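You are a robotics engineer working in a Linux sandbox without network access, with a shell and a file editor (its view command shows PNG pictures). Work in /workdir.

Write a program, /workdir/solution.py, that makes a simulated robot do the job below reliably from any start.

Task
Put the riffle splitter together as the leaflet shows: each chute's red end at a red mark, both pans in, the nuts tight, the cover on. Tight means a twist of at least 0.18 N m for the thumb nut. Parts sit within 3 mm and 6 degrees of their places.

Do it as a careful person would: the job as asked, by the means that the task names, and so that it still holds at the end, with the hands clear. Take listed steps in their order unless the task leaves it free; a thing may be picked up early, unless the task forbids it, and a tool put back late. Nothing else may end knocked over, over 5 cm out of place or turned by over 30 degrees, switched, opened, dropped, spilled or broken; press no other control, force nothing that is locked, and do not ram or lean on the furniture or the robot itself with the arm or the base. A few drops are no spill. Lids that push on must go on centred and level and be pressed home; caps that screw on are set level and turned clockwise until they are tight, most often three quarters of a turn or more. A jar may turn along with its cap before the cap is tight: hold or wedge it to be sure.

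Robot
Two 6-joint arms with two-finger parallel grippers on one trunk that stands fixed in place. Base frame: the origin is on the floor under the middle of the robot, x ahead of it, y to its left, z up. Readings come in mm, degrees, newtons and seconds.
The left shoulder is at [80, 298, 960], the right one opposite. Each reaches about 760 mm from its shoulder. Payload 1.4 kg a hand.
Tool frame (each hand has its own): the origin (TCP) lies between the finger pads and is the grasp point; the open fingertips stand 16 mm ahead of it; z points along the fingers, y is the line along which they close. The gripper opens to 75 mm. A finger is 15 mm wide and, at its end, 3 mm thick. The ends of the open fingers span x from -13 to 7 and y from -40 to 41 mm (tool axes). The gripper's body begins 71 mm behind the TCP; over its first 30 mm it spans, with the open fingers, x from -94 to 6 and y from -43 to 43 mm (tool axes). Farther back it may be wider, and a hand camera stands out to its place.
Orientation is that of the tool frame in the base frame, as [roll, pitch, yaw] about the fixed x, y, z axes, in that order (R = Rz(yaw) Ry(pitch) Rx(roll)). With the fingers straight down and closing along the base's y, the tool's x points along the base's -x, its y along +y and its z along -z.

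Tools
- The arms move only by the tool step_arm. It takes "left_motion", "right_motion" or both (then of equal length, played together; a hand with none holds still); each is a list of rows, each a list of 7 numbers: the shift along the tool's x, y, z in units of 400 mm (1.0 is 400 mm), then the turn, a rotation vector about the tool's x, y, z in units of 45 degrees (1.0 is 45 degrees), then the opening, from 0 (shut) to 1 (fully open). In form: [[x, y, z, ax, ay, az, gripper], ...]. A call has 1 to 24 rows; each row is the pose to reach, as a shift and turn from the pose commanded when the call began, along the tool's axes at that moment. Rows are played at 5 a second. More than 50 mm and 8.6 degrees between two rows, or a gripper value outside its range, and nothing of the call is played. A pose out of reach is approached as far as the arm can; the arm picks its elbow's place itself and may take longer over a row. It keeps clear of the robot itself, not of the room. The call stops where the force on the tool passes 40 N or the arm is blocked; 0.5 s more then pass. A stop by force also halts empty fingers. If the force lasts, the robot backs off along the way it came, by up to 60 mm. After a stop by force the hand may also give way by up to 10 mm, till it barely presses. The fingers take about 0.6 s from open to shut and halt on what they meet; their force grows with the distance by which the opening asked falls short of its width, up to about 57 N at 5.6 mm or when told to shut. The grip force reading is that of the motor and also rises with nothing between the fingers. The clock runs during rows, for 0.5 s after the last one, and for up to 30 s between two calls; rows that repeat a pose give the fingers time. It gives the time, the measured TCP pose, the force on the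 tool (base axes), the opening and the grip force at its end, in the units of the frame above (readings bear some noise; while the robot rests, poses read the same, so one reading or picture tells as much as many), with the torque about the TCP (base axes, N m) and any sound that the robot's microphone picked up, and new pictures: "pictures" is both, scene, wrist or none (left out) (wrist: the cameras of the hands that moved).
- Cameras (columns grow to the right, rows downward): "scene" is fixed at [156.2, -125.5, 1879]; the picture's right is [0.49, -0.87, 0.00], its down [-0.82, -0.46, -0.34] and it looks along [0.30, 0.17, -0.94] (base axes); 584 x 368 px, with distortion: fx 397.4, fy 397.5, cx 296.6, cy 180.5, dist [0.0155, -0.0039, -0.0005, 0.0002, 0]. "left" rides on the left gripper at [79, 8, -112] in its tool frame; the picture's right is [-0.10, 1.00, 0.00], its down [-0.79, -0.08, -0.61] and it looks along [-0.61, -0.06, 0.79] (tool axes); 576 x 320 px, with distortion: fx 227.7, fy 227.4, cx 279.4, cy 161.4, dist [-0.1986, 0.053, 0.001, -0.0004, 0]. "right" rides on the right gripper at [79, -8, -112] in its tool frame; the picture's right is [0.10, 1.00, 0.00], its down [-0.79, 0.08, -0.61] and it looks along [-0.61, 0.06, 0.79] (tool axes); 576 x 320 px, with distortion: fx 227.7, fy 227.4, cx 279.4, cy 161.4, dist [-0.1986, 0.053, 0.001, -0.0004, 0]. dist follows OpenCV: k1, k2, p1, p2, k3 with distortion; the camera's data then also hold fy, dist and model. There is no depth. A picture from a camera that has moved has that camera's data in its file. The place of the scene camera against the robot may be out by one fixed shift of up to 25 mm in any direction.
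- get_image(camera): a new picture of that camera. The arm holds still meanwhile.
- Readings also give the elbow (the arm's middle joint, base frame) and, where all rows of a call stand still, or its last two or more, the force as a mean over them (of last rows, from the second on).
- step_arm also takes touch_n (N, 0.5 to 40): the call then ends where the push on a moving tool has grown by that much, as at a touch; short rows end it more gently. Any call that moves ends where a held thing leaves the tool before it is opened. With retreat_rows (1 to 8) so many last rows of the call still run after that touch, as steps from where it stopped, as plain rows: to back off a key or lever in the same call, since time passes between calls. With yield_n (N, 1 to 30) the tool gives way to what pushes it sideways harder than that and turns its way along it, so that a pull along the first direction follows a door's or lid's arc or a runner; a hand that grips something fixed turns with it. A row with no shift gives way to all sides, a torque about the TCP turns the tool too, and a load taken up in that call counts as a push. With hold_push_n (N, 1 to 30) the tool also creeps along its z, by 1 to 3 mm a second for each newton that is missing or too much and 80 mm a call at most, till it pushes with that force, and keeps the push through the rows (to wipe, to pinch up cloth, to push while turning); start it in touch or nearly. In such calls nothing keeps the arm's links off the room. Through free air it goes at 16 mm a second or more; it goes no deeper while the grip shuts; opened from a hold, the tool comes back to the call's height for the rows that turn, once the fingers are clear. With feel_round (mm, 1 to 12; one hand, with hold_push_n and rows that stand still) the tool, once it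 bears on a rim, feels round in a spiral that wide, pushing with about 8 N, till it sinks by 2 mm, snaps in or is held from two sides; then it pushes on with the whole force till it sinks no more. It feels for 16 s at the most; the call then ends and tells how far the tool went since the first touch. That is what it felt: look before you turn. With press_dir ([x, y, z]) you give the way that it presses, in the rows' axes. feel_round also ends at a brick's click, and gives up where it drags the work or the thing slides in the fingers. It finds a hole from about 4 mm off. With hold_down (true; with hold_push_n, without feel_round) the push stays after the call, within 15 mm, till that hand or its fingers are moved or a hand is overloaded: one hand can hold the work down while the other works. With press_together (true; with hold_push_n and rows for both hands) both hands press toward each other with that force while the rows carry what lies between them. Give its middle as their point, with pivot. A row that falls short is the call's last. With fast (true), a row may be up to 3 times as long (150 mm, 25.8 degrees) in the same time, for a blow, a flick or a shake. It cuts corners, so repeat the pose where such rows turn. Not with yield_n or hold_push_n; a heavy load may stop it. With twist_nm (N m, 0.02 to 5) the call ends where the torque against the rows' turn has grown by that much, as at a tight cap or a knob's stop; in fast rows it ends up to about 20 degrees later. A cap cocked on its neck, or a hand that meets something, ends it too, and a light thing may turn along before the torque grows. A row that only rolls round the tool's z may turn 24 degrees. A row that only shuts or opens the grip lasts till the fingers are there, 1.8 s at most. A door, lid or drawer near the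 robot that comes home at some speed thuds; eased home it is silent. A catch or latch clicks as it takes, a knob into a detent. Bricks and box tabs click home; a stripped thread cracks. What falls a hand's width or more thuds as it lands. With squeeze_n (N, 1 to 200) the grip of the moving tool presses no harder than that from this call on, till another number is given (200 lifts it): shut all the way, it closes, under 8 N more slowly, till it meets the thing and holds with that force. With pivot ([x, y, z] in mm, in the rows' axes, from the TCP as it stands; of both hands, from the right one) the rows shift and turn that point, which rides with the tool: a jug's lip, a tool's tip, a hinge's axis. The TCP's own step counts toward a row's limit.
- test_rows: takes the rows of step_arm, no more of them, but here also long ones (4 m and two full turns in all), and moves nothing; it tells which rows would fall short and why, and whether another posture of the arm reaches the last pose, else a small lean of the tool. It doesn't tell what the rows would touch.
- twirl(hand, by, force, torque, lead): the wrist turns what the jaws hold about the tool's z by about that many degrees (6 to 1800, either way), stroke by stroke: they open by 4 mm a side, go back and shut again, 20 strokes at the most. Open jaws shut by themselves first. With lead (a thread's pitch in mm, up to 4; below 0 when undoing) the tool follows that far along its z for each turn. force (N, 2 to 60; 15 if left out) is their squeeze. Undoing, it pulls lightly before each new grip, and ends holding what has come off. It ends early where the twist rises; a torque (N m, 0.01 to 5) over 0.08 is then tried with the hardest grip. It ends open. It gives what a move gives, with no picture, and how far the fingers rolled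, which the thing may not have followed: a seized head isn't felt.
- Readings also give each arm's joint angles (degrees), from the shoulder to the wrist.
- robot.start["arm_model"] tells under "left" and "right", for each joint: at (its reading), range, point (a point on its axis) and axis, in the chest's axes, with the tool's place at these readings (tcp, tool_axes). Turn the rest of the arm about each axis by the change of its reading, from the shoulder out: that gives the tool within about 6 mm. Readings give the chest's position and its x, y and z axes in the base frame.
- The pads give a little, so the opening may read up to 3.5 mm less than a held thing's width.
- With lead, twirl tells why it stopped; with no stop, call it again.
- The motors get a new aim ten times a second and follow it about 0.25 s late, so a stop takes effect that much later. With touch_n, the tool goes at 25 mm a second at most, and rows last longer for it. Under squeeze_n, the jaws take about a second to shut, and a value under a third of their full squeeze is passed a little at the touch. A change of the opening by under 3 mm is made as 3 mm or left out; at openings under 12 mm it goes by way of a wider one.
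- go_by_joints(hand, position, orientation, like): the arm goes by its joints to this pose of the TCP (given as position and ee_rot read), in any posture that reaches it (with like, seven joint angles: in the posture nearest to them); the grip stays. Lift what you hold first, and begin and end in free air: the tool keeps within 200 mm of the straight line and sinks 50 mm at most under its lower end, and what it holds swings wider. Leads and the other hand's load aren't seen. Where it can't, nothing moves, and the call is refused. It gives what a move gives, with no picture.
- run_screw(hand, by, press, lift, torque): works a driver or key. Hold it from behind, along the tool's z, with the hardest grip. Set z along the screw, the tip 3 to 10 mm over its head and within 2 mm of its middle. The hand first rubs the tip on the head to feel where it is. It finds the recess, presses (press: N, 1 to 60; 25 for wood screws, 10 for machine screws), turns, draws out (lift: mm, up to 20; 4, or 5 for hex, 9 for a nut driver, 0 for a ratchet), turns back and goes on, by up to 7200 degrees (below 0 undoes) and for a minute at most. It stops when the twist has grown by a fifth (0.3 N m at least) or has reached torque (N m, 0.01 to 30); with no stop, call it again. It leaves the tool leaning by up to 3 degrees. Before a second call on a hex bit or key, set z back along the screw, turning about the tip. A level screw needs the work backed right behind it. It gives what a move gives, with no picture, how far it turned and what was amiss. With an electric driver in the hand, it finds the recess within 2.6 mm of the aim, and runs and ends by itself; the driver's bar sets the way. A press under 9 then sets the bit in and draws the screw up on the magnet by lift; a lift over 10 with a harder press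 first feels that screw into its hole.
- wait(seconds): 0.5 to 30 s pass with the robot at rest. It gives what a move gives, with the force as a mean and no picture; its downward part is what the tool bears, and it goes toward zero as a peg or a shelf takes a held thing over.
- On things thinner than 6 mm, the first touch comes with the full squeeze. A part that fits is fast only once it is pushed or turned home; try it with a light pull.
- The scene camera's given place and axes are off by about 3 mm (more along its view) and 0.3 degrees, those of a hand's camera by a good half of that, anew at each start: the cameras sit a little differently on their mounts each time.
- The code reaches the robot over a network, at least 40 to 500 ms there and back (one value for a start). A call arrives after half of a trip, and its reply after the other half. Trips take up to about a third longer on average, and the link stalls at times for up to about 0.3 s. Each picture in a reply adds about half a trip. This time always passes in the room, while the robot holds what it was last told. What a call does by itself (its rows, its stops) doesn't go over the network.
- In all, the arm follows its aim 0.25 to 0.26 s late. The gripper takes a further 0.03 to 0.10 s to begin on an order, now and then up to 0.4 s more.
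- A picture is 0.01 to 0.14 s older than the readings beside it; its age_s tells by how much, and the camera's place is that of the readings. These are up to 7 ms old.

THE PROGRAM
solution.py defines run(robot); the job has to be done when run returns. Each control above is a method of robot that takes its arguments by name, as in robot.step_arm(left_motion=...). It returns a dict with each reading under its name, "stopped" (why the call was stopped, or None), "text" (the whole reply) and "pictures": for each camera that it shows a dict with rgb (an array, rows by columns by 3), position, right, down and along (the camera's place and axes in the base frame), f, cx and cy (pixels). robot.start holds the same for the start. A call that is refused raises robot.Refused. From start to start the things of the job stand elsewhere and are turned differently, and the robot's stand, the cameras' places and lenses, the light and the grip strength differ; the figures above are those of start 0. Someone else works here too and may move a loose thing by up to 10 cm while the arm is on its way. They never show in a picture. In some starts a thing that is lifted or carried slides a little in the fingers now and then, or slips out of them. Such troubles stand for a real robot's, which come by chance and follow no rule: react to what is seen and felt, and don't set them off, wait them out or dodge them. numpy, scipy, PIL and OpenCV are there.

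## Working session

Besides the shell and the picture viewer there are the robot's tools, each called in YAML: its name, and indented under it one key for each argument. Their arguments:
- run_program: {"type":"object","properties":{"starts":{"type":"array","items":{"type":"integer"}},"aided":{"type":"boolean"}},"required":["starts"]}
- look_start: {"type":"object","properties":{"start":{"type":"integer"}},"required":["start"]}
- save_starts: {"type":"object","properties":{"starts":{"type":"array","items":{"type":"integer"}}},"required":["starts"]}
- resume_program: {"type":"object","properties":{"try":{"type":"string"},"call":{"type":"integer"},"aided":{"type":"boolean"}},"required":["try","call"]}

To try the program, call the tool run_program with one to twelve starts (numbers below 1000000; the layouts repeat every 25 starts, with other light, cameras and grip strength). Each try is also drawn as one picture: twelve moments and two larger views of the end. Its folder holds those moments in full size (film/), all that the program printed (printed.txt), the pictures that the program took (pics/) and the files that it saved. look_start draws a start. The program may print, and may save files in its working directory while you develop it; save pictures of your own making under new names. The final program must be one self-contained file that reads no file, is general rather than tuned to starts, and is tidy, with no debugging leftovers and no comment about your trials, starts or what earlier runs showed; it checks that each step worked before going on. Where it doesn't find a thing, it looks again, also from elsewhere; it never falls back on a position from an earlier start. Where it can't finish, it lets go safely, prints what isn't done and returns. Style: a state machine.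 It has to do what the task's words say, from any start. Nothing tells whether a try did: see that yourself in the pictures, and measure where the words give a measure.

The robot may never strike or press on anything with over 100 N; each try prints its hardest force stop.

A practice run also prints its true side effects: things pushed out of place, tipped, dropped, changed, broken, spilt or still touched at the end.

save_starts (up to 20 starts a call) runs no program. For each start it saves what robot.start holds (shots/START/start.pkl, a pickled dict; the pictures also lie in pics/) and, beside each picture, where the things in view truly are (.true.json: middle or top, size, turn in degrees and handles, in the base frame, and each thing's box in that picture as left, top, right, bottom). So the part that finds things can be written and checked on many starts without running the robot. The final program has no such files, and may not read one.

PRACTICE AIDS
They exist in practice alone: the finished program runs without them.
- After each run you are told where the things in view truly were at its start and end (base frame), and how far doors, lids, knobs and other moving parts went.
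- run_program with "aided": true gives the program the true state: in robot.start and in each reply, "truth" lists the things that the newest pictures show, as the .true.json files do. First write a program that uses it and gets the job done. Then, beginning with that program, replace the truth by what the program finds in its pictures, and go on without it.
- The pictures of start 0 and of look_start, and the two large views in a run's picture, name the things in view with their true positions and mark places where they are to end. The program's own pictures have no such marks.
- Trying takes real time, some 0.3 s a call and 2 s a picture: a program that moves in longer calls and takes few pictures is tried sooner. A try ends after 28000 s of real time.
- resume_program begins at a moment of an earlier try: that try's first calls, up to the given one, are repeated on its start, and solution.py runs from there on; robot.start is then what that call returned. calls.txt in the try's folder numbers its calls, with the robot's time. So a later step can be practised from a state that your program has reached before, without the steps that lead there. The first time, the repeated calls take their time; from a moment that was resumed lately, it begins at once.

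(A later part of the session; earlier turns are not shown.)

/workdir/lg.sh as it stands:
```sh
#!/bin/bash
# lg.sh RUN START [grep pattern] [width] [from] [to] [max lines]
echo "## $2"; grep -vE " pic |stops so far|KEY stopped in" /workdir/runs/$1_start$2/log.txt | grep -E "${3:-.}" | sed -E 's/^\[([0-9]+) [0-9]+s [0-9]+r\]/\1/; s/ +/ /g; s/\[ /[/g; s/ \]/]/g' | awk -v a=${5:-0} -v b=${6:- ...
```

View /workdir/tmp/a.png

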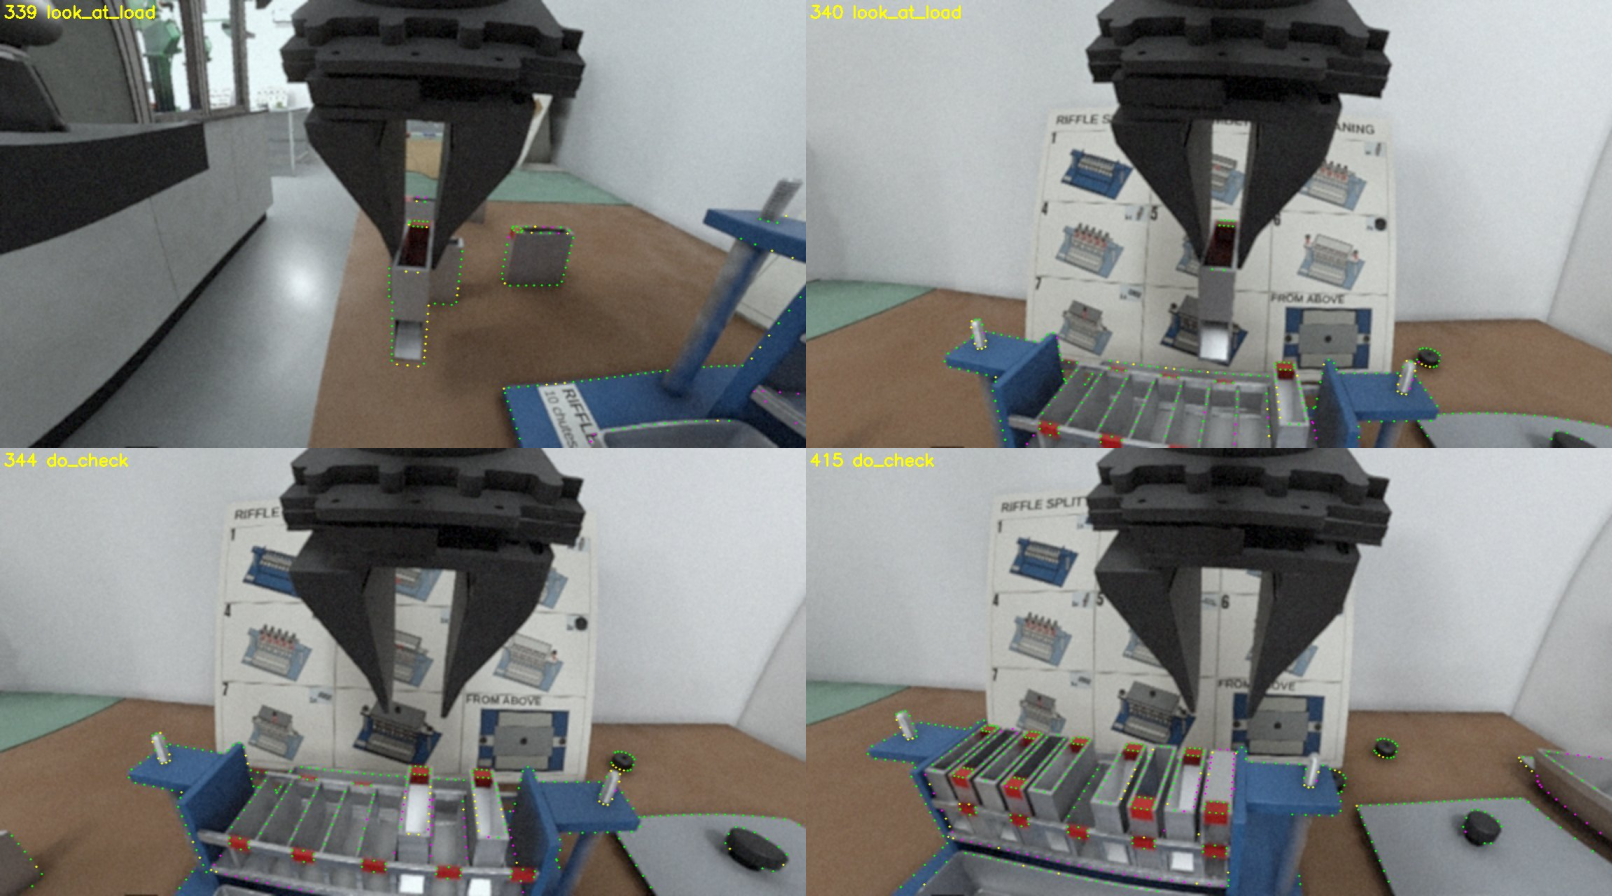

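```bash
cd /workdir; cat src/f_find.py; ./lg.sh 021 104 "MOVE|seat chute 10|TROUBLE|found|take|held" 110 1500 1546 30; ./lg.sh 021 101 "MOVE|TROUBLE|found|LOST|GONE|missing|STOPPED" 110 0 520 60
```

```text
# ---------------------------------------------------------------- finding things
# Pictures are laid onto a grid on the bench top. A part shows there by the outline of its top.

CELL, CORNER, CELLS = 2.0, np.array([100.0, -850.0]), (425, 850)
GROUND = np.c_[np.indices(CELLS).reshape(2, -1).T * CELL + CORNER, np.zeros(np.prod(CELLS))]
ON_BENCH = spread(2.5, 2.5, .1, .1, .1, 3)
GREY_SHARE = dict(chute=0.33, nut=0.68, pan=0.88, hopper=0.85, cover=0.92)     # of a part's pixels, at the least
RED_SHARE = 0.42

# A way to rest: the part's pose under the middle of its top, that top's outline and height, the materials
# that may show at the point anchor of the top, and the turns to try. Points in a plane are complex numbers.
Rest = namedtuple('Rest', 'pose outline height materials anchor yaws')


def oblong(x, y):
    """Points on a rectangle, and the doubled angles of their normals."""
    t, u = (np.linspace(-0.85, 0.85, int(np.clip(size / 4, 2, 8))) for size in (x, y))
    return np.r_[t * x + 1j * y, t * x - 1j * y, 1j * u * y + x, 1j * u * y - x], np.repeat([-1, 1], [2 * len(t), 2 * len(u)])


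def circle(radius):
    ring = np.exp(2j * np.pi * np.arange(16) / 16)
    return radius * ring, ring ** 2


def lying(kind, turned, step=5):
    """The rest of a box-like part that has been turned over."""
    corners = apply(turned, [SHAPES[kind].low, SHAPES[kind].high])
    x, y, z = np.abs(corners[1] - corners[0]) / 2
    return Rest(shift(*(z * EZ - corners.mean(0))) @ turned, oblong(x, y), 2 * z, (STEEL, BLACK), 0, np.arange(0, 360, step))


HALF_TURN = np.arange(-90, 90, 2.5)
UPRIGHT = dict(chute=Rest(np.eye(4), oblong(25.5, 6.5), 50, (RED,), 22, np.arange(0, 360, 5)),
               pan=Rest(np.eye(4), oblong(29, 86.4), 42, (STEEL, BLACK), 0, HALF_TURN),
               hopper=Rest(np.eye(4), oblong(45, 93), 46, (STEEL, BLACK), 45, np.arange(0, 360, 2.5)),
               cover=Rest(np.eye(4), oblong(47, 95), 9.5, (STEEL, BLACK), 0, HALF_TURN),
               nut=Rest(np.eye(4), circle(13), 14, (BLACK,), 0, [0]))
TOPPLED = dict(chute=[lying('chute', turned) for turned in (rx(90), rx(-90), ry(90), ry(-90))],
               pan=[lying('pan', turned, 2.5) for turned in (ry(90), rx(180))], hopper=[], cover=[], nut=[])


class Overview:
    """A picture as seen from straight above: the material in each cell, and the direction of its edges."""

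    def __init__(self, view, camera):
        self.eye = camera[:3, 3]
        seen = apply(inv(camera), GROUND)
        far = np.linalg.norm(seen, axis=1)
        pixels = view.project(seen).clip(-9, 1e4).reshape(*CELLS, 2)
        steep = (seen[:, 2] > 0.5 * far) & (self.eye[2] > 0.42 * far)
        self.materials = view.material_at(pixels) * (steep.reshape(CELLS) & view.open_at(pixels))
        colours = np.log(view.sample(cv2.GaussianBlur(view.rgb, (0, 0), 0.6), pixels) + 8)
        slope = sum(way * cv2.Sobel(colours, -1, *order, scale=1 / 8) for way, order in ((1, (0, 1)), (1j, (1, 0))))
        field = np.mean(slope * slope, axis=2) * (self.materials != NOTHING)
        field /= np.abs(field) + 0.03 ** 2
        self.field = cv2.GaussianBlur(field.real, (0, 0), 0.7) + 1j * cv2.GaussianBlur(field.imag, (0, 0), 0.7)

    def outlines(self, rest, cells, level):
        """Poses of a part that has its anchor in one of these cells, best outline first, each with its score."""
        scale = self.eye[2] / (self.eye[2] - rest.height - level)
        points, normals = rest.outline
        scores = []
        for spin in np.exp(1j * np.radians(rest.yaws)):
            offsets = (points - rest.anchor) * spin * scale / CELL
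            offsets = (offsets.real.round() * CELLS[1] + offsets.imag.round()).astype(int)
            found = self.field.take(cells[:, None] + offsets, mode='clip') * np.conj(normals * spin ** 2).astype(np.complex64)
            scores.append((found.real - 0.5 * np.abs(found.imag)).clip(-0.1).mean(1))
        scores, places = np.array(scores), self.eye[:2] + (GROUND[cells, :2] - self.eye[:2]) / scale
        while scores.size and scores.max() > (0.3 if len(rest.yaws) > 1 else 0.42):
            i, j = np.unravel_index(scores.argmax(), scores.shape)
            yield scores[i, j], flat(*places[j], level, rest.yaws[i]) @ shift(-rest.anchor) @ rest.pose
            scores[np.ix_(np.abs(wrap(np.array(rest.yaws) - rest.yaws[i])) < 12, np.linalg.norm(places - places[j], axis=1) < 12)] = 0


def largest_patch(mask, closing):
    """Centre, half sizes and turn of the rectangle round the largest patch of cells; the turn is within 45 degrees."""
    mask = cv2.morphologyEx(mask.astype(np.uint8), cv2.MORPH_OPEN, np.ones((3, 3)))
    count, labels, stats, _ = cv2.connectedComponentsWithStats(cv2.morphologyEx(mask, cv2.MORPH_CLOSE, np.ones((closing, closing))))
    if count < 2:
        return None
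    points = GROUND[labels.ravel() == 1 + stats[1:, cv2.CC_STAT_AREA].argmax(), :2]
    centre, size, angle = cv2.minAreaRect(points.astype(np.float32))
    yaw = wrap(angle, 90)
    return flat(*centre, 0, yaw), np.array(size if abs(wrap(angle - yaw, 180)) < 45 else size[::-1]) / 2


class Bench:
    """The bench top as far as it has been seen; walls are taken to stand behind it and at its right end."""

    def __init__(self):
        self.seen, self.bare = np.zeros(CELLS), np.zeros(CELLS)
        self.pose, self.half = np.eye(4), np.zeros(2)

    def add(self, overview):
        self.seen += overview.materials != NOTHING
        self.bare += overview.materials == BENCH
        self.pose, self.half = largest_patch(self.bare > 0.4 * self.seen, 9) or (self.pose, self.half)

    def inside(self, points):
        """How far each point lies from the nearest edge."""
        return (self.half - np.abs(apply(inv(self.pose), points)[..., :2])).min(-1)

    def walls(self):
        s, (x, y) = Shape(5000), self.half
        s.box((x, x + 200), (-y - 200, y + 900), (0, 900), NOTHING, False)
        s.box((-x - 900, x), (-y - 200, -y), (0, 900), NOTHING, False)
        return s, self.pose

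    def leaflet(self, frame):
        """The leaflet, whose foot hides the bench behind the frame."""
        xs, ys = np.linspace(5, 100, 14), np.linspace(-200, 200, 28)
        outside, inside = (np.vstack([corners_of(-k * np.array([3, 9]), ys, (0,)),
                                      corners_of(xs, np.outer((1, -1), 211 + k * np.array([3, 9])).ravel(), (0,))]) for k in (1, -1))
        points, signs = np.vstack([outside, inside]), np.repeat([1, -1], len(inside))
        places = apply(frame, corners_of(np.arange(100, 260, 2), np.arange(-150, 150, 4), (0,)))
        best = []
        for yaw in yaw_of(self.pose) + np.arange(-9, 9.1, 1.5):
            cells = (((places[:, None] + apply(rz(yaw), points))[..., :2] - CORNER) / CELL).round().astype(int)
            scores = (self.bare > 0).take(cells @ (CELLS[1], 1), mode='clip') @ signs
            best.append((scores.max(), *places[scores.argmax()], yaw))
        return SHAPES['leaflet'], flat(*max(best)[1:])


def backing(part, view, camera):
    """For each colour of a part that is in view, its support as a multiple of what is convincing."""
    return {colour: share / (RED_SHARE if colour == RED else GREY_SHARE[part.kind])
            for colour, share in part.support(view, camera).items()}


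def plausible(part, view, camera):
    shares = backing(part, view, camera)
    return min(shares.values(), default=0) > 0.6 and (RED in shares or part.kind != 'chute')


def guesses(belief, bench, camera, overview, rest, level):
    """Scored poses for a part that rests in this way on something level, where nothing known accounts for the picture."""
    lattice = np.zeros(CELLS, bool)
    step = len(rest.materials)
    lattice[::step, ::step] = True
    fitting = np.isin(overview.materials, rest.materials)
    hidden = (overview.materials == NOTHING) & (cv2.dilate(fitting.astype(np.uint8), np.ones((31, 31))) > 0)
    cells = np.flatnonzero(lattice & (fitting | hidden & (np.abs(rest.outline[0]).max() > 60)))
    scale = 1 - (rest.height + level) / overview.eye[2]
    cells = cells[bench.inside(overview.eye + (GROUND[cells] - overview.eye) * scale) > -10]
    expected = belief.cast(camera, unit(apply(inv(camera), GROUND[cells])), belief.parts)[1]
    return overview.outlines(rest, cells[~np.isin(expected, rest.materials)], level)


def prove(belief, view, limb, kind, pose, cov, least):
    """Adds and returns a part near pose, if its edges match at least that well and its colours do not speak against it."""
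    saved = belief.save()
    part = belief.add(kind, pose, cov)
    belief.observe(view, limb, [part])
    shares = backing(part, view, limb.camera()[0])
    note('try', kind, pose[:3, 3].round(), part.shown, round(part.match, 2), round(least, 2), np.array(list(shares.values())))  # DEV
    if part.shown >= 10 and part.match > least and min(shares.values(), default=2) > 1 and (RED in shares or kind != 'chute'):
        return part
    belief.restore(saved)


def detect(belief, bench, view, limb, overview, kind, rests, level=0.0):
    """Adds the parts of a kind that the picture shows and that are not yet known; returns them."""
    camera, added = limb.camera()[0], []
    options = [(*guess, rest) for rest in rests
               for guess in islice(guesses(belief, bench, camera, overview, rest, level), 6 * COUNTS[kind] + 4)]
    for score, pose, rest in sorted(options, key=lambda option: -option[0]):
        others = belief.walls[1:] + [(part.shape, part.where()) for part in belief.parts]
        if sum(part.kind == kind for part in belief.parts) == COUNTS[kind]:
            break
        if clearance([(SHAPES[kind], shift(z=1) @ pose)], others, 0) > -3 and plausible(Part(belief, kind, pose, None), view, camera):
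            added.append(prove(belief, view, limb, kind, pose, about(inv(rest.pose), ON_BENCH), max(0.4, 0.9 - score)))
    return list(filter(None, added))
## 104
1500 held [0.8 -0.3 -1.2 -0.2 0.3 -0.1] 8 0.38
1509 MOVE chute [387. 71. 7.] right to [426. 148.] cost 8.3 lean -45 along 0.0
1517 take [9.5 4. 2.7 -0.3 2.3 1.1] width 48.8 63 0.56
1518 held [-0. 7.8 4.3 0.9 0. 0.] 46 0.22
1520 held [-0.1 7.6 3.1 0.4 0.1 0.1] 45 0.13
1524 MOVE chute [428. 148. 0.] right to chute 10 cost 0.7 lean 30 along 0.0
1532 take [-2.5 -1. -1.6 0.5 1.3 -0.1] width 13.2 61 0.33
1533 held [-2.6 0.1 2.3 0.1 0.7 0.] 31 0.84
1534 held [-2.6 0.1 2.4 0.1 0.7 0.] 8 0.38
1544 seat chute 10 [0.2 -0.2 1.6 -0.4 0.8 -0.1] 30 0.37
1544 seat chute 10 [0.2 -0.2 1.6 -0.4 0.8 -0.1] 30 0.37
## 101
12 found hopper [383. -416. -0.] 177 0
12 found cover [507. -471. -0.] 5 0
12 found chute [404. 124. -0.] -4 0
13 found nut [571. -292. 0.] 0 0
13 found nut [697. -438. -0.] 0 0
16 found chute [393. 268. -0.] -14 0
16 found chute [398. 168. 0.] 156 0
16 found chute [433. 342. 0.] 3 0
16 found chute [506. 268. -0.] 0 0
16 found chute [493. 227. 0.] 0 0
16 found chute [417. 220. -0.] 176 0
16 found chute [538. 335. 0.] -95 0
17 found pan [714. 284. -0.] -9 0
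17 found pan [601. 237. 0.] 6 0
17 found chute [616. 116. 0.] 179 0
18 found chute [537. 117. -0.] 4 0
18 MOVE chute [537. 117. -0.] left to [474. 151.] cost 1.9 lean 10 along 0.0
28 MOVE pan [601. 236. 0.] left to far pan cost 4.5 lean 22 along 78.0
29 found pan [615. 292. 0.] 8 0
29 GONE
29 TROUBLE the pan is not where it was
30 MOVE pan [615. 292. 0.] left to far pan cost 4.8 lean 30 along 78.0
85 MOVE pan [714. 281. -0.] left to near pan cost 1.0 lean 52 along 0.0
114 MOVE chute [397. 167. -0.] left to chute 2 cost 0.7 lean 30 along 0.0
128 MOVE chute [536. 335. -0.] left to chute 4 cost 0.9 lean 38 along 0.0
144 MOVE chute [416. 219. 0.] left to chute 6 cost 1.2 lean 45 along 0.0
160 MOVE chute [474. 150. -0.] left to chute 8 cost 2.4 lean 55 along 0.0
189 MOVE chute [392. 268. 0.] left to [381. -91.] cost 2.0 lean 10 along 0.0
200 MOVE chute [386. -95. -0.] right to chute 10 cost 0.0 lean 10 along 0.0
209 STOPPED stopped in row 8 (right hand): the held thing left the tool; the commanded pose is now the
209 TROUBLE the right arm stopped: stopped in row 8 (right hand): the held thing left the tool; the commanded 
210 LOST chute [402.79 -97.61 107.95]
219 found chute [588. 127. -0.] -180 0
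219 GONE
220 found chute [613. 112. 0.] 179 0
220 GONE
233 missing ['chute']
233 MOVE chute [503. 267. 0.] left to [381. -91.] cost 2.4 lean 10 along 0.0
250 MOVE chute [386. -90. -0.] right to chute 10 cost 0.3 lean 10 along 0.0
273 MOVE chute [491. 226. 0.] left to chute 1 cost 0.4 lean 20 along 0.0
320 MOVE chute [401. 120. 0.] right to chute 3 cost 0.7 lean 30 along 0.0
339 MOVE chute [431. 341. -0.] left to chute 5 cost 1.1 lean 38 along 0.0
372 MOVE chute [614. 111. -0.] left to [379. -126.] cost 2.6 lean 30 along 0.0
387 MOVE chute [383. -126. 0.] right to chute 9 cost 0.0 lean 10 along 0.0
427 missing ['chute']
447 missing ['chute']
449 found chute [393. -276. 7.] 52 90
449 missing []
449 MOVE chute [393. -276. 7.] left to [378. -161.] cost 7.3 lean -45 along 0.0
467 MOVE chute [381. -159. 0.] right to chute 7 cost 0.4 lean 10 along 0.0
487 MOVE hopper [383. -421. 0.] right to hopper cost 0.2 lean 18 along 0.0
```

```bash
cd /workdir; ls; wc -l src/*.py; cat dev.py devlog.py solution.py
```

```text
__pycache__
ba0.py
bundle.py
cmp.py
dev.py
devinit.py
devlog.py
explib.py
f1.py
f2.py
f3.py
f4.py
k0.py
k1.py
k2.py
lg.sh
mock.py
multi.py
obs.py
old_hands.py
pics
replay.py
rp.py
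runs
shots
show.py
sol_full.py
solution.py
src
src_v1
src_v2
start0
t1.py
t10.py
t11.py
t12.py
t13.py
t14.py
t15.py
t16.py
t17.py
t18.py
t19.py
t2.py
t20.py
t21.py
t22.py
t23.py
t24.py
t25.py
t26.py
t27.py
t28.py
t29.py
t3.py
t30.py
t31.py
t32.py
t33.py
t34.py
t35.py
t36.py
t37.py
t38.py
t39.py
t39b.py
t4.py
t40.py
t41.py
t42.py
t43.py
t44.py
t45.py
t46.py
t5.py
t6.py
t7.py
t8.py
t9.py
tmp
topmap.py
tp.py
vis0.py
zoom.py
   114 src/a_geo.py
   154 src/b_shape.py
   135 src/c_parts.py
    54 src/d_kin.py
   100 src/e_view.py
   270 src/f_belief.py
   175 src/f_find.py
    56 src/g_grips.py
   314 src/h_arm.py
   241 src/i_plan.py
   182 src/j_eyes.py
   279 src/k_hands.py
    81 src/l_nuts.py
   215 src/m_job.py
  2370 total
import os; os.environ["OPENBLAS_NUM_THREADS"]="1"
import glob, pickle, sys, time, json, os
for _f in sorted(glob.glob('/workdir/src/*.py')): exec(compile(open(_f).read(), _f, 'exec'))
np.set_printoptions(precision=2, suppress=True, linewidth=200)
def cam_of(pic):
    T=np.eye(4); T[:3,:3]=Rotation.from_matrix(np.array([pic['right'],pic['down'],pic['along']]).T).as_matrix(); T[:3,3]=pic['position']; return T
def tool_of(rep,side):
    T=np.eye(4); T[:3,:3]=Rotation.from_euler('xyz',rep[side+'_ee_rot'],degrees=True).as_matrix(); T[:3,3]=rep[side+'_position']; return T
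SIGN=dict(left=1,right=-1)
def qof(r,side): return joints_for(SIGN[side],tool_of(r,side))
def new_belief(r0):
    B=Belief(740.)
    for side in SIGN:
        Limb(B,SIGN[side],inv(tool_of(r0,side))@cam_of(r0['pictures'][side]))
    return B
def draw(B,view,limb,found=None,sc=2,parts=None):
    im=cv2.resize((255*(view.rgb/255)**.75).clip(0,255).astype(np.uint8),None,fx=sc,fy=sc,interpolation=cv2.INTER_CUBIC)
    cam=limb.camera()[0]
    def dot(p,c,r=1.0): cv2.circle(im,tuple(np.round(((p+.5)*sc-.5)*16).astype(int)),int(16*r),c,-1,cv2.LINE_AA,4)
    if found is None:
        for part in parts or B.parts:
            pts,n,k=part.edges(view,cam)
            for p in view.project(apply(inv(cam)@part.where(),pts)): dot(p,(0,255,0))
    for part,pts,n,goals,w,sig,*_ in found or []:
        px=view.project(apply(inv(cam)@part.where(),pts)); m=np.sum((goals-px)*n,1)
        for p,g,ww,mm in zip(px,goals,w,m):
            dot(p,(0,255,0) if ww>0 and abs(mm)<1 else (255,255,0) if ww>0 else (255,0,255))
    return im
KIND={'splitter frame':'frame','chute':'chute','catch pan':'pan','hopper':'hopper','dust cover':'cover','thumb nut':'nut'}
def truth_parts(start):
    out={}
    for f in glob.glob(f'/workdir/shots/{start%25}/pics/*.true.json'):
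        for t in json.load(open(f))['things']:
            if t['name'] in KIND: out[(KIND[t['name']],*t['centre'][:2])]=t['yaw']
    return [(k,flat(x,y,0,(yaw+90 if k=='chute' else wrap(yaw+90,180)))) for (k,x,y),yaw in out.items()]
def ortho(v,T,pose,xs,ys,z,res):
    X,Y=np.meshgrid(np.arange(xs[1],xs[0],-res),np.arange(ys[1],ys[0],-res),indexing='ij')
    P=apply(inv(T)@pose,np.c_[X.ravel(),Y.ravel(),np.full(X.size,z)]); px=v.project(P).reshape(*X.shape,2)
    im=cv2.remap(v.rgb.astype(np.float32),px.astype(np.float32),None,cv2.INTER_CUBIC)
    return (255*(im.clip(0,255)/255)**.75).astype(np.uint8)
def grid(im,xs,ys,res,step=10):
    im=im.copy()
    for x in range(int(np.ceil(xs[0]/step))*step,int(xs[1])+1,step):
        r=int(round((xs[1]-x)/res)); cv2.line(im,(0,r),(12,r),(0,255,0),1); cv2.putText(im,str(x),(14,r+4),0,.4,(0,255,0),1)
        for y in range(int(np.ceil(ys[0]/step))*step,int(ys[1])+1,step): cv2.circle(im,(int(round((ys[1]-y)/res)),r),1,(0,255,0),-1)
    for y in range(int(np.ceil(ys[0]/step))*step,int(ys[1])+1,step):
        c=int(round((ys[1]-y)/res)); cv2.putText(im,str(y),(c-12,im.shape[0]-4),0,.4,(0,255,0),1)
    return im
ROOM=pickle.load(open('/workdir/tmp/room.pkl','rb'))
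def room_of(st):
    r=ROOM[st%25]; F=[T for k,T in truth_parts(st) if k=='frame'][0]
    w=Shape(2000); w.box((r['back'],r['back']+100),(-900,900),(0,900),NOTHING,False); w.box((0,900),(r['right']-100,r['right']),(0,900),NOTHING,False)
    return w, flat(r['leaf'] or r['back']-140,F[1,3],0,0)
def load_pic(f):
    from PIL import Image
    p=json.load(open(f[:-4]+'.json')); p['rgb']=np.array(Image.open(f).convert('RGB')); p.setdefault('f',p.get('fx')); return p
PAL=np.array([(0,0,0),(40,80,255),(190,190,190),(0,255,0),(130,80,30),(255,0,0)],np.uint8)
def mount_of(st,side):
    r0=pickle.load(open(f'/workdir/shots/{st%25}/start.pkl','rb')); return inv(tool_of(r0,side))@cam_of(r0['pictures'][side])
# dev-only: a robot wrapper that logs, and overlays of every observation
class Logged:
    def __init__(self, robot):
        self.r=robot; self.start=robot.start; self.Refused=robot.Refused; self.n=0; self.t=0; self.clock=robot.start['clock']; self.last=robot.start
        self.tape=open('tape.pkl','wb'); pickle.dump(dict(robot.start),self.tape)
    def __getattr__(self, name):
        f=getattr(self.r,name)
        def call(**k):
            t=time.time(); rep=f(**k); self.t+=time.time()-t; self.n+=1; self.clock=rep.get('clock',self.clock); self.last=rep
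            pickle.dump({a:(b if a!='pictures' or not b else {c:{**p,'rgb':None} for c,p in b.items()}) for a,b in rep.items() if a!='truth'},self.tape); self.tape.flush()
            if rep.get('stopped'): note('STOPPED',rep['stopped'][:90])
            for key in rep:
                if key not in self.start and key not in ('stopped','text','pictures') and 'mean' not in key and 'allow a turn' not in key and key!='taken' and not key.lstrip().startswith('stop'): note('KEY',key,str(rep[key])[:90])
            return rep
        return call
LOG=open(os.environ.get('DEVLOG','log.txt'),'w'); ROB=[None]; SHOT=[0]; T0=time.time(); OBS=os.environ.get('DEVOBS','obs')
def note(*a):
    print(f'[{ROB[0].n} {ROB[0].clock:.0f}s {time.time()-T0:.0f}r]' if ROB[0] else '',*[np.round(x,2) if isinstance(x,(np.ndarray,float)) else x for x in a],file=LOG,flush=True)
def snap(B,view,limb,found,tag=''):
    os.makedirs(OBS,exist_ok=True); SHOT[0]+=1
    im=draw(B,view,limb,found)[::-1,::-1,::-1].copy(); cv2.putText(im,f'{SHOT[0]} {tag}',(5,25),0,.8,(0,255,255),2)
    cv2.imwrite(f'{OBS}/{SHOT[0]:03d}.jpg',im,[1,85])
    note('pic',SHOT[0],tag,' '.join(f'{p.kind[:2]}:{p.shown}/{p.match:.2f}' for p,*_ in found))
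def which_start():
    return int(os.getcwd().split('start')[-1].split('_')[0])
def dump_state(E,name='state.pkl'):
    pickle.dump(dict(parts=[(p.kind,p.where()) for p in E.belief.parts],bench=(E.bench.pose,E.bench.half),errors=[a.errors for a in E.arms],height=E.belief.height,leaflet=E.belief.walls[1][1],label=E.label_votes,seen=E.bench.seen.astype(np.uint8),bare=E.bench.bare.astype(np.uint8)),open(name,'wb'))
def dump_job(J,state):
    """State at the start of each state, so that a try can be resumed there."""
    if state.name not in ('CHOOSE','TAKE','FIT','TIGHTEN','SEARCH','PUSH','RECOVER','INSPECT','SET_DOWN'): return
    os.makedirs('states',exist_ok=True)
    shared={id(s):('shape',k) for k,s in SHAPES.items()}; shared[id(J.robot)]=('robot',)
    class P(pickle.Pickler):
        def persistent_id(self,o): return shared.get(id(o))
        def reducer_override(self,o):
            if isinstance(o,type) and o.__name__ in OWN: return str,('@'+o.__name__,)
            if type(o).__name__ in OWN and not isinstance(o,type):
                if isinstance(o,tuple): return list,(['@'+type(o).__name__,*o],)
                return dict,(),None,None,iter([('@',type(o).__name__),*[(k,v) for k,v in vars(o).items() if k not in('picture','reply')]])
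            return NotImplemented
    try:
        tight=J.tight; J.tight=[J.belief.parts.index(n) for n in tight if n in J.belief.parts]; fails=J.failures; J.failures=Counter()
        with open(f'states/{ROB[0].n:04d}_{state.name}.pkl','wb') as f: P(f).dump(J)
    except Exception as e: note('dump failed',repr(e))
    J.tight=tight; J.failures=fails
OWN={'Job','Belief','Arm','Part','Bench','Shape','Seat','Move','Grip'}
def load_job(path,robot):
    class U(pickle.Unpickler):
        def persistent_load(self,p): return SHAPES[p[1]] if p[0]=='shape' else robot
    seen={}
    def fix(o):
        if id(o) in seen: return seen[id(o)][0]
        if isinstance(o,dict) and '@' in o:
            n=object.__new__(globals()[o['@']]); seen[id(o)]=n,o
            for k,v in o.items():
                if k!='@': setattr(n,k,fix(v))
            return n
        if isinstance(o,list) and o and isinstance(o[0],str) and o[0][0]=='@': n=globals()[o[0][1:]](*map(fix,o[1:]))
        elif type(o) in (list,tuple): n=type(o)(map(fix,o))
        else: return o
        seen[id(o)]=n,o; return n
    J=fix(U(open(path,'rb')).load()); J.tight={J.belief.parts[i] for i in J.tight}
    for a in J.arms: a.picture=None
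    return J
exec(open('/workdir/dev.py').read()); exec(open('/workdir/devlog.py').read())
def run(robot):
    robot=ROB[0]=Logged(robot); J=Job(robot)
    try: J.run()
    except Exception:
        import traceback; note('CRASH',traceback.format_exc()); print('CRASH')
    dump_state(J)
```

```bash
cd /workdir; cat src/h_arm.py
```

```text
# ---------------------------------------------------------------- moving an arm
# Each joint trails its command by a sag, and by a play against the way it last moved; commands lead by as much.
# Both have a fixed part (degrees) and one that grows with the lever of the hand's weight (degrees per metre).

SAG = np.array([[0, .18, -.35, 0, .03, -.03], [0, .84, -.87, 1.07, 1.4, 0]])
PLAY = np.array([[.28, .17, .39, .58, .59, .61], [0, 2.87, 1.43, 3.32, 7.88, 0]])
ROUGH = np.array([.1, .22, .32, .28, .13, .14])             # degrees by which the lag varies from move to move
STIFFNESS = np.radians([80, 80, 80, 10, 10, 10])            # N m per degree
HAND_MIDDLE = (-30, 0, -110)
WEIGHT = dict(chute=.75, pan=2.05, hopper=3.2, cover=1.7, nut=.1)       # N
RUB_PRESS, RUB_ROWS = 1.8, 22                               # N, and rows between two checks
JOINT_SETS = [np.array(chosen, bool) for chosen in product((0, 1), repeat=6)][1:]
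DETOURS = ((30, 0, 0), (55, 0, 0), (100, 0, 0), (45, 25, 0), (70, 45, 0), (130, 70, 0), (20, 70, 0), (190, 130, 0),
           (25, 0, 70), (25, 0, -70), (40, 30, 120), (40, 30, -120))                  # up, back, to the left
FULL_WIDTH = 75.0


class Trouble(Exception):
    """A step did not work out; the scene has to be looked at again."""


def read_pose(reply, side):
    T = shift(*reply[side + '_position'])
    T[:3, :3] = Rotation.from_euler('xyz', reply[side + '_ee_rot'], degrees=True).as_matrix()
    return T


def camera_pose(picture):
    T = shift(*picture['position'])
    T[:3, :3] = Rotation.from_matrix(np.array([picture['right'], picture['down'], picture['along']]).T).as_matrix()
    return T


def blend(A, B, share):
    return nudge(A, gap(A, B) * share)


def eased(count):
    """Shares of a way that starts briskly and ends slowly."""
    t = np.arange(1, count + 1) / count
    return t * (1 + t - t * t) if count > 2 else t


class Arm(Limb):
    def __init__(self, robot, belief, side):
        self.robot, self.side = robot, side
        mount = inv(read_pose(robot.start, side)) @ camera_pose(robot.start['pictures'][side])
        super().__init__(belief, 1 if side == 'left' else -1, mount)
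        self.heading, self.trim, self.chance = np.zeros(6), np.zeros(6), np.random.default_rng(0)
        self.take(robot.start)
        self.command, self.opening = self.q.copy(), self.width
        self.parked, self.fixed, self.strained, self.grip = False, False, False, None

    # -- talking to the robot

    def take(self, reply):
        q = joints_for(self.sign, read_pose(reply, self.side))
        listed = np.array(reply[self.side + '_joint angles'], float)[[0, 1, 3, 4, 5, 6]]
        self.read(q if np.abs(q - listed).max() < 1 else listed, self.heading)
        self.width, self.reply = reply[self.side + '_width'], reply
        self.picture = (reply.get('pictures') or {}).get(self.side)

    def view(self):
        picture = self.picture or self.robot.get_image(camera=self.side)['pictures'][self.side]
        self.picture = None
        return View(picture, self.mount(), self.width)

    def send(self, commands, openings=None, look=False, **options):
        """Plays joint commands, one a row."""
        openings = np.broadcast_to(self.opening if openings is None else openings, len(commands))
        rows, last = [], self.command
        for command, opening in zip(np.clip(commands, LIMITS[:, 0] + 1, LIMITS[:, 1] - 1), openings):
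            step = gap(chain(self.sign, last)[0], chain(self.sign, command)[0])
            count = int(max(np.linalg.norm(step[:3]) / 44, np.linalg.norm(step[3:]) / 7.6)) + 1
            rows += [(q, opening) for q in np.linspace(last, command, count + 1)[1:]]
            last = command
        while rows:
            batch, rows = rows[:24], rows[24:]
            back, motion = inv(chain(self.sign, self.command)[0]), []
            for q, opening in batch:
                T = back @ chain(self.sign, q)[0]
                motion.append(np.r_[T[:3, 3] / 400, rotvec(T) / 45, np.clip(opening / FULL_WIDTH, 0, 1)].tolist())
            if look and not rows:
                options['pictures'] = 'wrist'
            reply = self.robot.step_arm(**{self.side + '_motion': motion}, **options)
            self.command, self.opening = batch[-1][0], float(batch[-1][1])
            for arm in self.belief.limbs:
                arm.take(reply)
            if reply['stopped'] or any('out of reach' in key for key in reply):
                self.command, self.trim = self.q.copy(), np.zeros(6)
                raise Trouble('the %s arm stopped: %s' % (self.side, reply['stopped'] or 'out of reach'))

    def levers(self, q, point):
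        """The lever in metres about each joint of a weight at this point of the tool."""
        tool, axes, points = chain(self.sign, q)
        return np.sum(axes * np.cross(apply(tool, point) - points, EZ), 1) / 1000

    def lag(self, q, heading):
        load, own = self.load(), self.levers(q, HAND_MIDDLE)
        bend = WEIGHT[load.kind] * self.levers(q, apply(load.pose, load.shape.middle)) / STIFFNESS if load else 0
        return self.trim + bend + SAG[0] + SAG[1] * own + heading * (PLAY[0] + PLAY[1] * np.abs(own) + 0.1 * np.abs(bend))

    def follow(self, path, free=True, press=0.0, **options):
        """Leads the joints through the readings of path, and by press beyond; free says that nothing is touched at its end."""
        before, slack = self.q, self.q + self.lag(self.q, 0.8 * self.heading) if self.strained else self.command
        at, command, commands, first = before, slack, [], np.zeros(6)
        for q in path:
            moving = np.abs(q - at) > 0.03
            self.heading = np.where(moving, np.sign(q - at), self.heading)
            first = np.where((first == 0) & moving, self.heading, first) if len(commands) < 3 else first
            command, at = np.where(moving, q + self.lag(q, self.heading), command), np.where(moving, q, at)
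            commands.append(command)
        taut = before + self.lag(before, 0.8 * first)
        taut, self.strained = np.where(first * (taut - slack) > 0, taut, slack), not free
        self.send(np.array([taut] + commands + commands[-1:]) + press, **options)
        moved = self.q - before
        self.trim = self.trim * np.exp(-np.linalg.norm(moved) / 25)
        if free:
            miss = np.clip(self.command - self.q - self.lag(self.q, self.heading), -0.8, 0.8)
            self.trim += 0.35 * miss * ((moved * self.heading > 0.03) | (miss * self.heading > 0))

    def fingers(self, opening, **options):
        self.send([self.command], opening, **options)

    # -- what the hand may meet

    def load(self):
        return next((part for part in self.belief.parts if part.holder is self), None)

    def gripping(self):
        """Whether the shut fingers are as far apart as the grip is wide."""
        return max(0.9, self.grip.width - 4.5) < self.width < self.grip.width + 2.5

    def pieces(self, pose, width):
        load = self.load()
        return hand_pieces(self.sign, pose, width) + ([(load.shape, pose @ load.pose)] if load else [])

    def obstacles(self, *without):
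        others = [piece for arm in self.belief.limbs if arm is not self for piece in arm.pieces(arm.where(), arm.width)]
        parts = [(part.shape, part.where()) for part in self.belief.parts if part not in without and not isinstance(part.holder, Limb)]
        return others + parts + self.belief.walls + self.belief.unknown

    def room(self, poses):
        return joint_room(self.joints(poses))

    # -- long ways

    def leg(self, a, b, pace):
        """Readings from a to b, about pace mm apart."""
        way = gap(self.where(a), self.where(b))
        count = int(max(np.linalg.norm(way[:3]), 5 * np.linalg.norm(way[3:]), 4 * np.abs(b - a).max()) / pace) + 1
        return [a + (b - a) * share for share in eased(count)]

    def waypoints(self, goal):
        """Readings to choose a way from, and for each the end (0 or 1) that it is a short step from."""
        nodes, ends = [self.q, goal], [-1, -1]
        for end in (0, 1):
            pose = self.where(nodes[end])
            home = unit([*(np.array([60, 300 * self.sign]) - pose[:2, 3]), 0])
            for up, back, aside in DETOURS:
                nodes.append(self.joints(shift(*(home * back + up * EZ + aside * EY)) @ pose))
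                ends.append(end)
        for share, rise in self.chance.uniform((0, 20), (1, 200), (70, 2)):
            between = self.where(self.q + (goal - self.q) * share)
            nodes.append(self.joints(nudge(between, self.chance.normal((-rise / 2, 0, rise, 0, 0, 0), (50, 40, 0, 5, 10, 12)))))
            ends.append(-1)
        keep = [i for i, q in enumerate(nodes) if i < 2 or joint_room(q) > 1.5]
        return np.array([nodes[i] for i in keep]), np.array(ends)[keep]

    def route(self, goal, width):
        """Readings along the shortest way to goal that keeps clear of everything."""
        obstacles, width = self.obstacles(), max(width, self.width)

        def room(q, enough):
            return clearance(self.pieces(self.where(q), width), obstacles, enough)

        def clear(a, b, margin):
            steps = self.leg(a, b, 16)[:-1]
            return all(room(q, margin) >= margin for q in steps[2::4] + steps[::4] + steps[1::2])

        for wanted in (22, 14, 14, 8, 8):
            nodes, ends = self.waypoints(goal)
            rooms = np.array([room(q, wanted) for q in nodes])
            margins = np.full((len(nodes), len(nodes)), float(wanted))
            for end in (0, 1):
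                margins[end, ends == end] = margins[ends == end, end] = min(rooms[end], 14) - 3
            if np.abs(goal - self.q).max() < 8:
                margins[0, 1] = min(*rooms[:2], 14) - 3
            costs = np.linalg.norm((nodes[:, None] - nodes) * (7, 6, 5, 4, 3, 3), axis=2) + 40
            costs[np.minimum.outer(rooms, rooms) < margins] = 0
            known = set()
            for _ in range(120):
                onward = dijkstra(costs.T, indices=1, return_predecessors=True)[1]
                if onward[0] < 0:
                    break
                legs = [(0, onward[0])]
                while legs[-1][1] != 1:
                    legs.append((legs[-1][1], onward[legs[-1][1]]))
                for i, j in set(legs) - known:
                    if not clear(nodes[i], nodes[j], margins[i, j]):
                        costs[i, j] = 0
                        break
                    known.add((i, j))
                else:
                    return [q for i, j in legs for q in self.leg(nodes[i], nodes[j], 36)]
        raise Trouble('no free way for the %s arm' % self.side)

    def viewpoint(self, point, yaw, lean, distance):
        """The free pose that points the fingers at point most nearly in this way."""
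        obstacles = self.obstacles()
        options = product(range(-90, 91, 15), range(0, 56, 8), (1, 1.3, 1.7, 2.2))
        for y, l, k in sorted(options, key=lambda o: abs(o[0] - yaw) / 30 + abs(o[1] - lean) / 15 + 2 * o[2]):
            pose = hold(point, y, l) @ shift(z=-k * distance)
            if self.room(pose) > 4 and clearance(self.pieces(pose, self.width), obstacles, 28) >= 28:
                return pose
        raise Trouble('no place for the %s camera' % self.side)

    def travel(self, pose, opening=None, look=False):
        if self.room(pose) < 0:
            raise Trouble("out of the %s arm's reach" % self.side)
        path = self.route(self.joints(pose), opening or 0)
        self.parked = False
        self.follow(path, openings=opening, look=look)

    def park(self):
        if not self.parked:
            self.travel(hold((250, 420 * self.sign, 250), 0, 0))
            self.parked = True

    # -- short ways

    def glide(self, goal, pace=6, **options):
        """Goes straight to goal, about pace mm a row, or as far as the arm reaches."""
        here = self.where()
        way = gap(here, goal)
        count = int(max(np.linalg.norm(way[:3]), np.linalg.norm(way[3:]) * 4) / pace) + 1
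        path = list(takewhile(lambda q: joint_room(q) > 0, (self.joints(blend(here, goal, s)) for s in eased(count))))
        self.follow(path or [self.q], **options)

    def rise(self, height, **options):
        """Goes straight up, drawing back only as far as the reach demands."""
        here = self.where()
        home = unit([*(np.array([60, 300 * self.sign]) - here[:2, 3]), 0])
        goals = [shift(*(home * back + height * EZ)) @ here for back in (0, 3, 6, 10, 15, 25)]
        self.glide(next((goal for goal in goals if self.room(goal) > 1), goals[0]), 8, **options)


class Guide:
    """Steers a pose that rides on the tool, or on the part in it, to goals that are given on another part."""

    def __init__(self, arm, carrier, point, base, tolerance):
        self.arm, self.carrier, self.point, self.base, self.tolerance = arm, carrier, point, base, np.array(tolerance)

    def where(self):
        return inv(self.base.where()) @ self.carrier.where() @ self.point

    def tool(self, goal):
        return self.base.where() @ goal @ inv(self.carrier.where() @ self.point) @ self.arm.where()

    def miss(self, goal):
        """The way to goal, along the goal's axes."""
        return gap(inv(goal) @ self.where(), np.eye(4))

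    def outlook(self, goal, q):
        """The miss that is left at the readings q, and how it shrinks with each joint, both in tolerances."""
        arm, local = self.arm, inv(self.base.where() @ goal)
        pose = local @ arm.where(q) @ inv(arm.where()) @ self.carrier.where() @ self.point
        _, axes, points = chain(arm.sign, q + arm.hidden())
        rates = twists(axes @ local[:3, :3].T, apply(local, points - arm.belief.height * EZ) - pose[:3, 3])
        return gap(pose, np.eye(4)) / self.tolerance, rates / self.tolerance[:, None]

    def steer(self, goal, **options):
        """One short step to goal, made with those joints that promise to end nearest to it."""
        def solve(miss, rates, chosen):
            rates = rates * chosen
            return np.linalg.solve(rates.T @ rates + 0.005 * np.eye(6), rates.T @ miss)

        def cost(miss, step):
            return miss @ miss + np.sum((rates * ROUGH * np.where(step * arm.heading > 0, 0.3, 0.7) * (step != 0)) ** 2)

        arm = self.arm
        wanted, rates = self.outlook(goal, arm.q)
        steps = sorted((solve(wanted, rates, chosen) for chosen in JOINT_SETS), key=lambda step: cost(wanted - rates @ step, step))
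        steps = [step + solve(*self.outlook(goal, arm.q + step), step != 0) for step in steps[:6]] + steps
        steps = list(islice((step for step in steps if joint_room(arm.q + step) > 0), 6)) or [np.zeros(6)]
        best = min(steps, key=lambda step: cost(self.outlook(goal, arm.q + step)[0], step))
        arm.follow(arm.leg(arm.q, arm.q + best, 2.5), **options)

    def height(self):
        return self.where()[2, 3]

    def settle(self, goal, slack, tries=5):
        """Steers until each part of the miss is within slack."""
        for _ in range(tries):
            if np.all(np.abs(self.miss(goal)) < slack):
                break
            self.steer(goal)

    def trace(self, goals, **options):
        """Passes through goals, one a row."""
        path = [self.arm.joints(self.tool(goal)) for goal in goals]
        self.arm.follow([q for q in path if joint_room(q) > 0] or [self.arm.q], **options)

    def rub(self, at, sweep, depth, calls=2):
        """Presses lightly and sweeps over at(slow, fast), as far either way as sweep says, until it is below depth."""
        point = (inv(self.arm.where()) @ self.carrier.where() @ self.point)[:3, 3]
        press = -RUB_PRESS * self.arm.levers(self.arm.q, point) / STIFFNESS
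        for angles in np.linspace(0, 2 * np.pi, calls * RUB_ROWS).reshape(calls, -1):
            if self.height() < depth:
                break
            slow, fast = np.arcsin(np.sin(angles)) * 2 / np.pi, np.sin((3 * calls + 0.5) * angles)
            before = self.miss(at(0, 0))  # DEV
            self.trace([at(*offsets) for offsets in np.c_[slow, fast] * sweep], free=False, press=press)
            note('    rub', sweep, round(fast[-1], 1), before[:3].round(1), self.miss(at(0, 0))[:3].round(1))  # DEV
```

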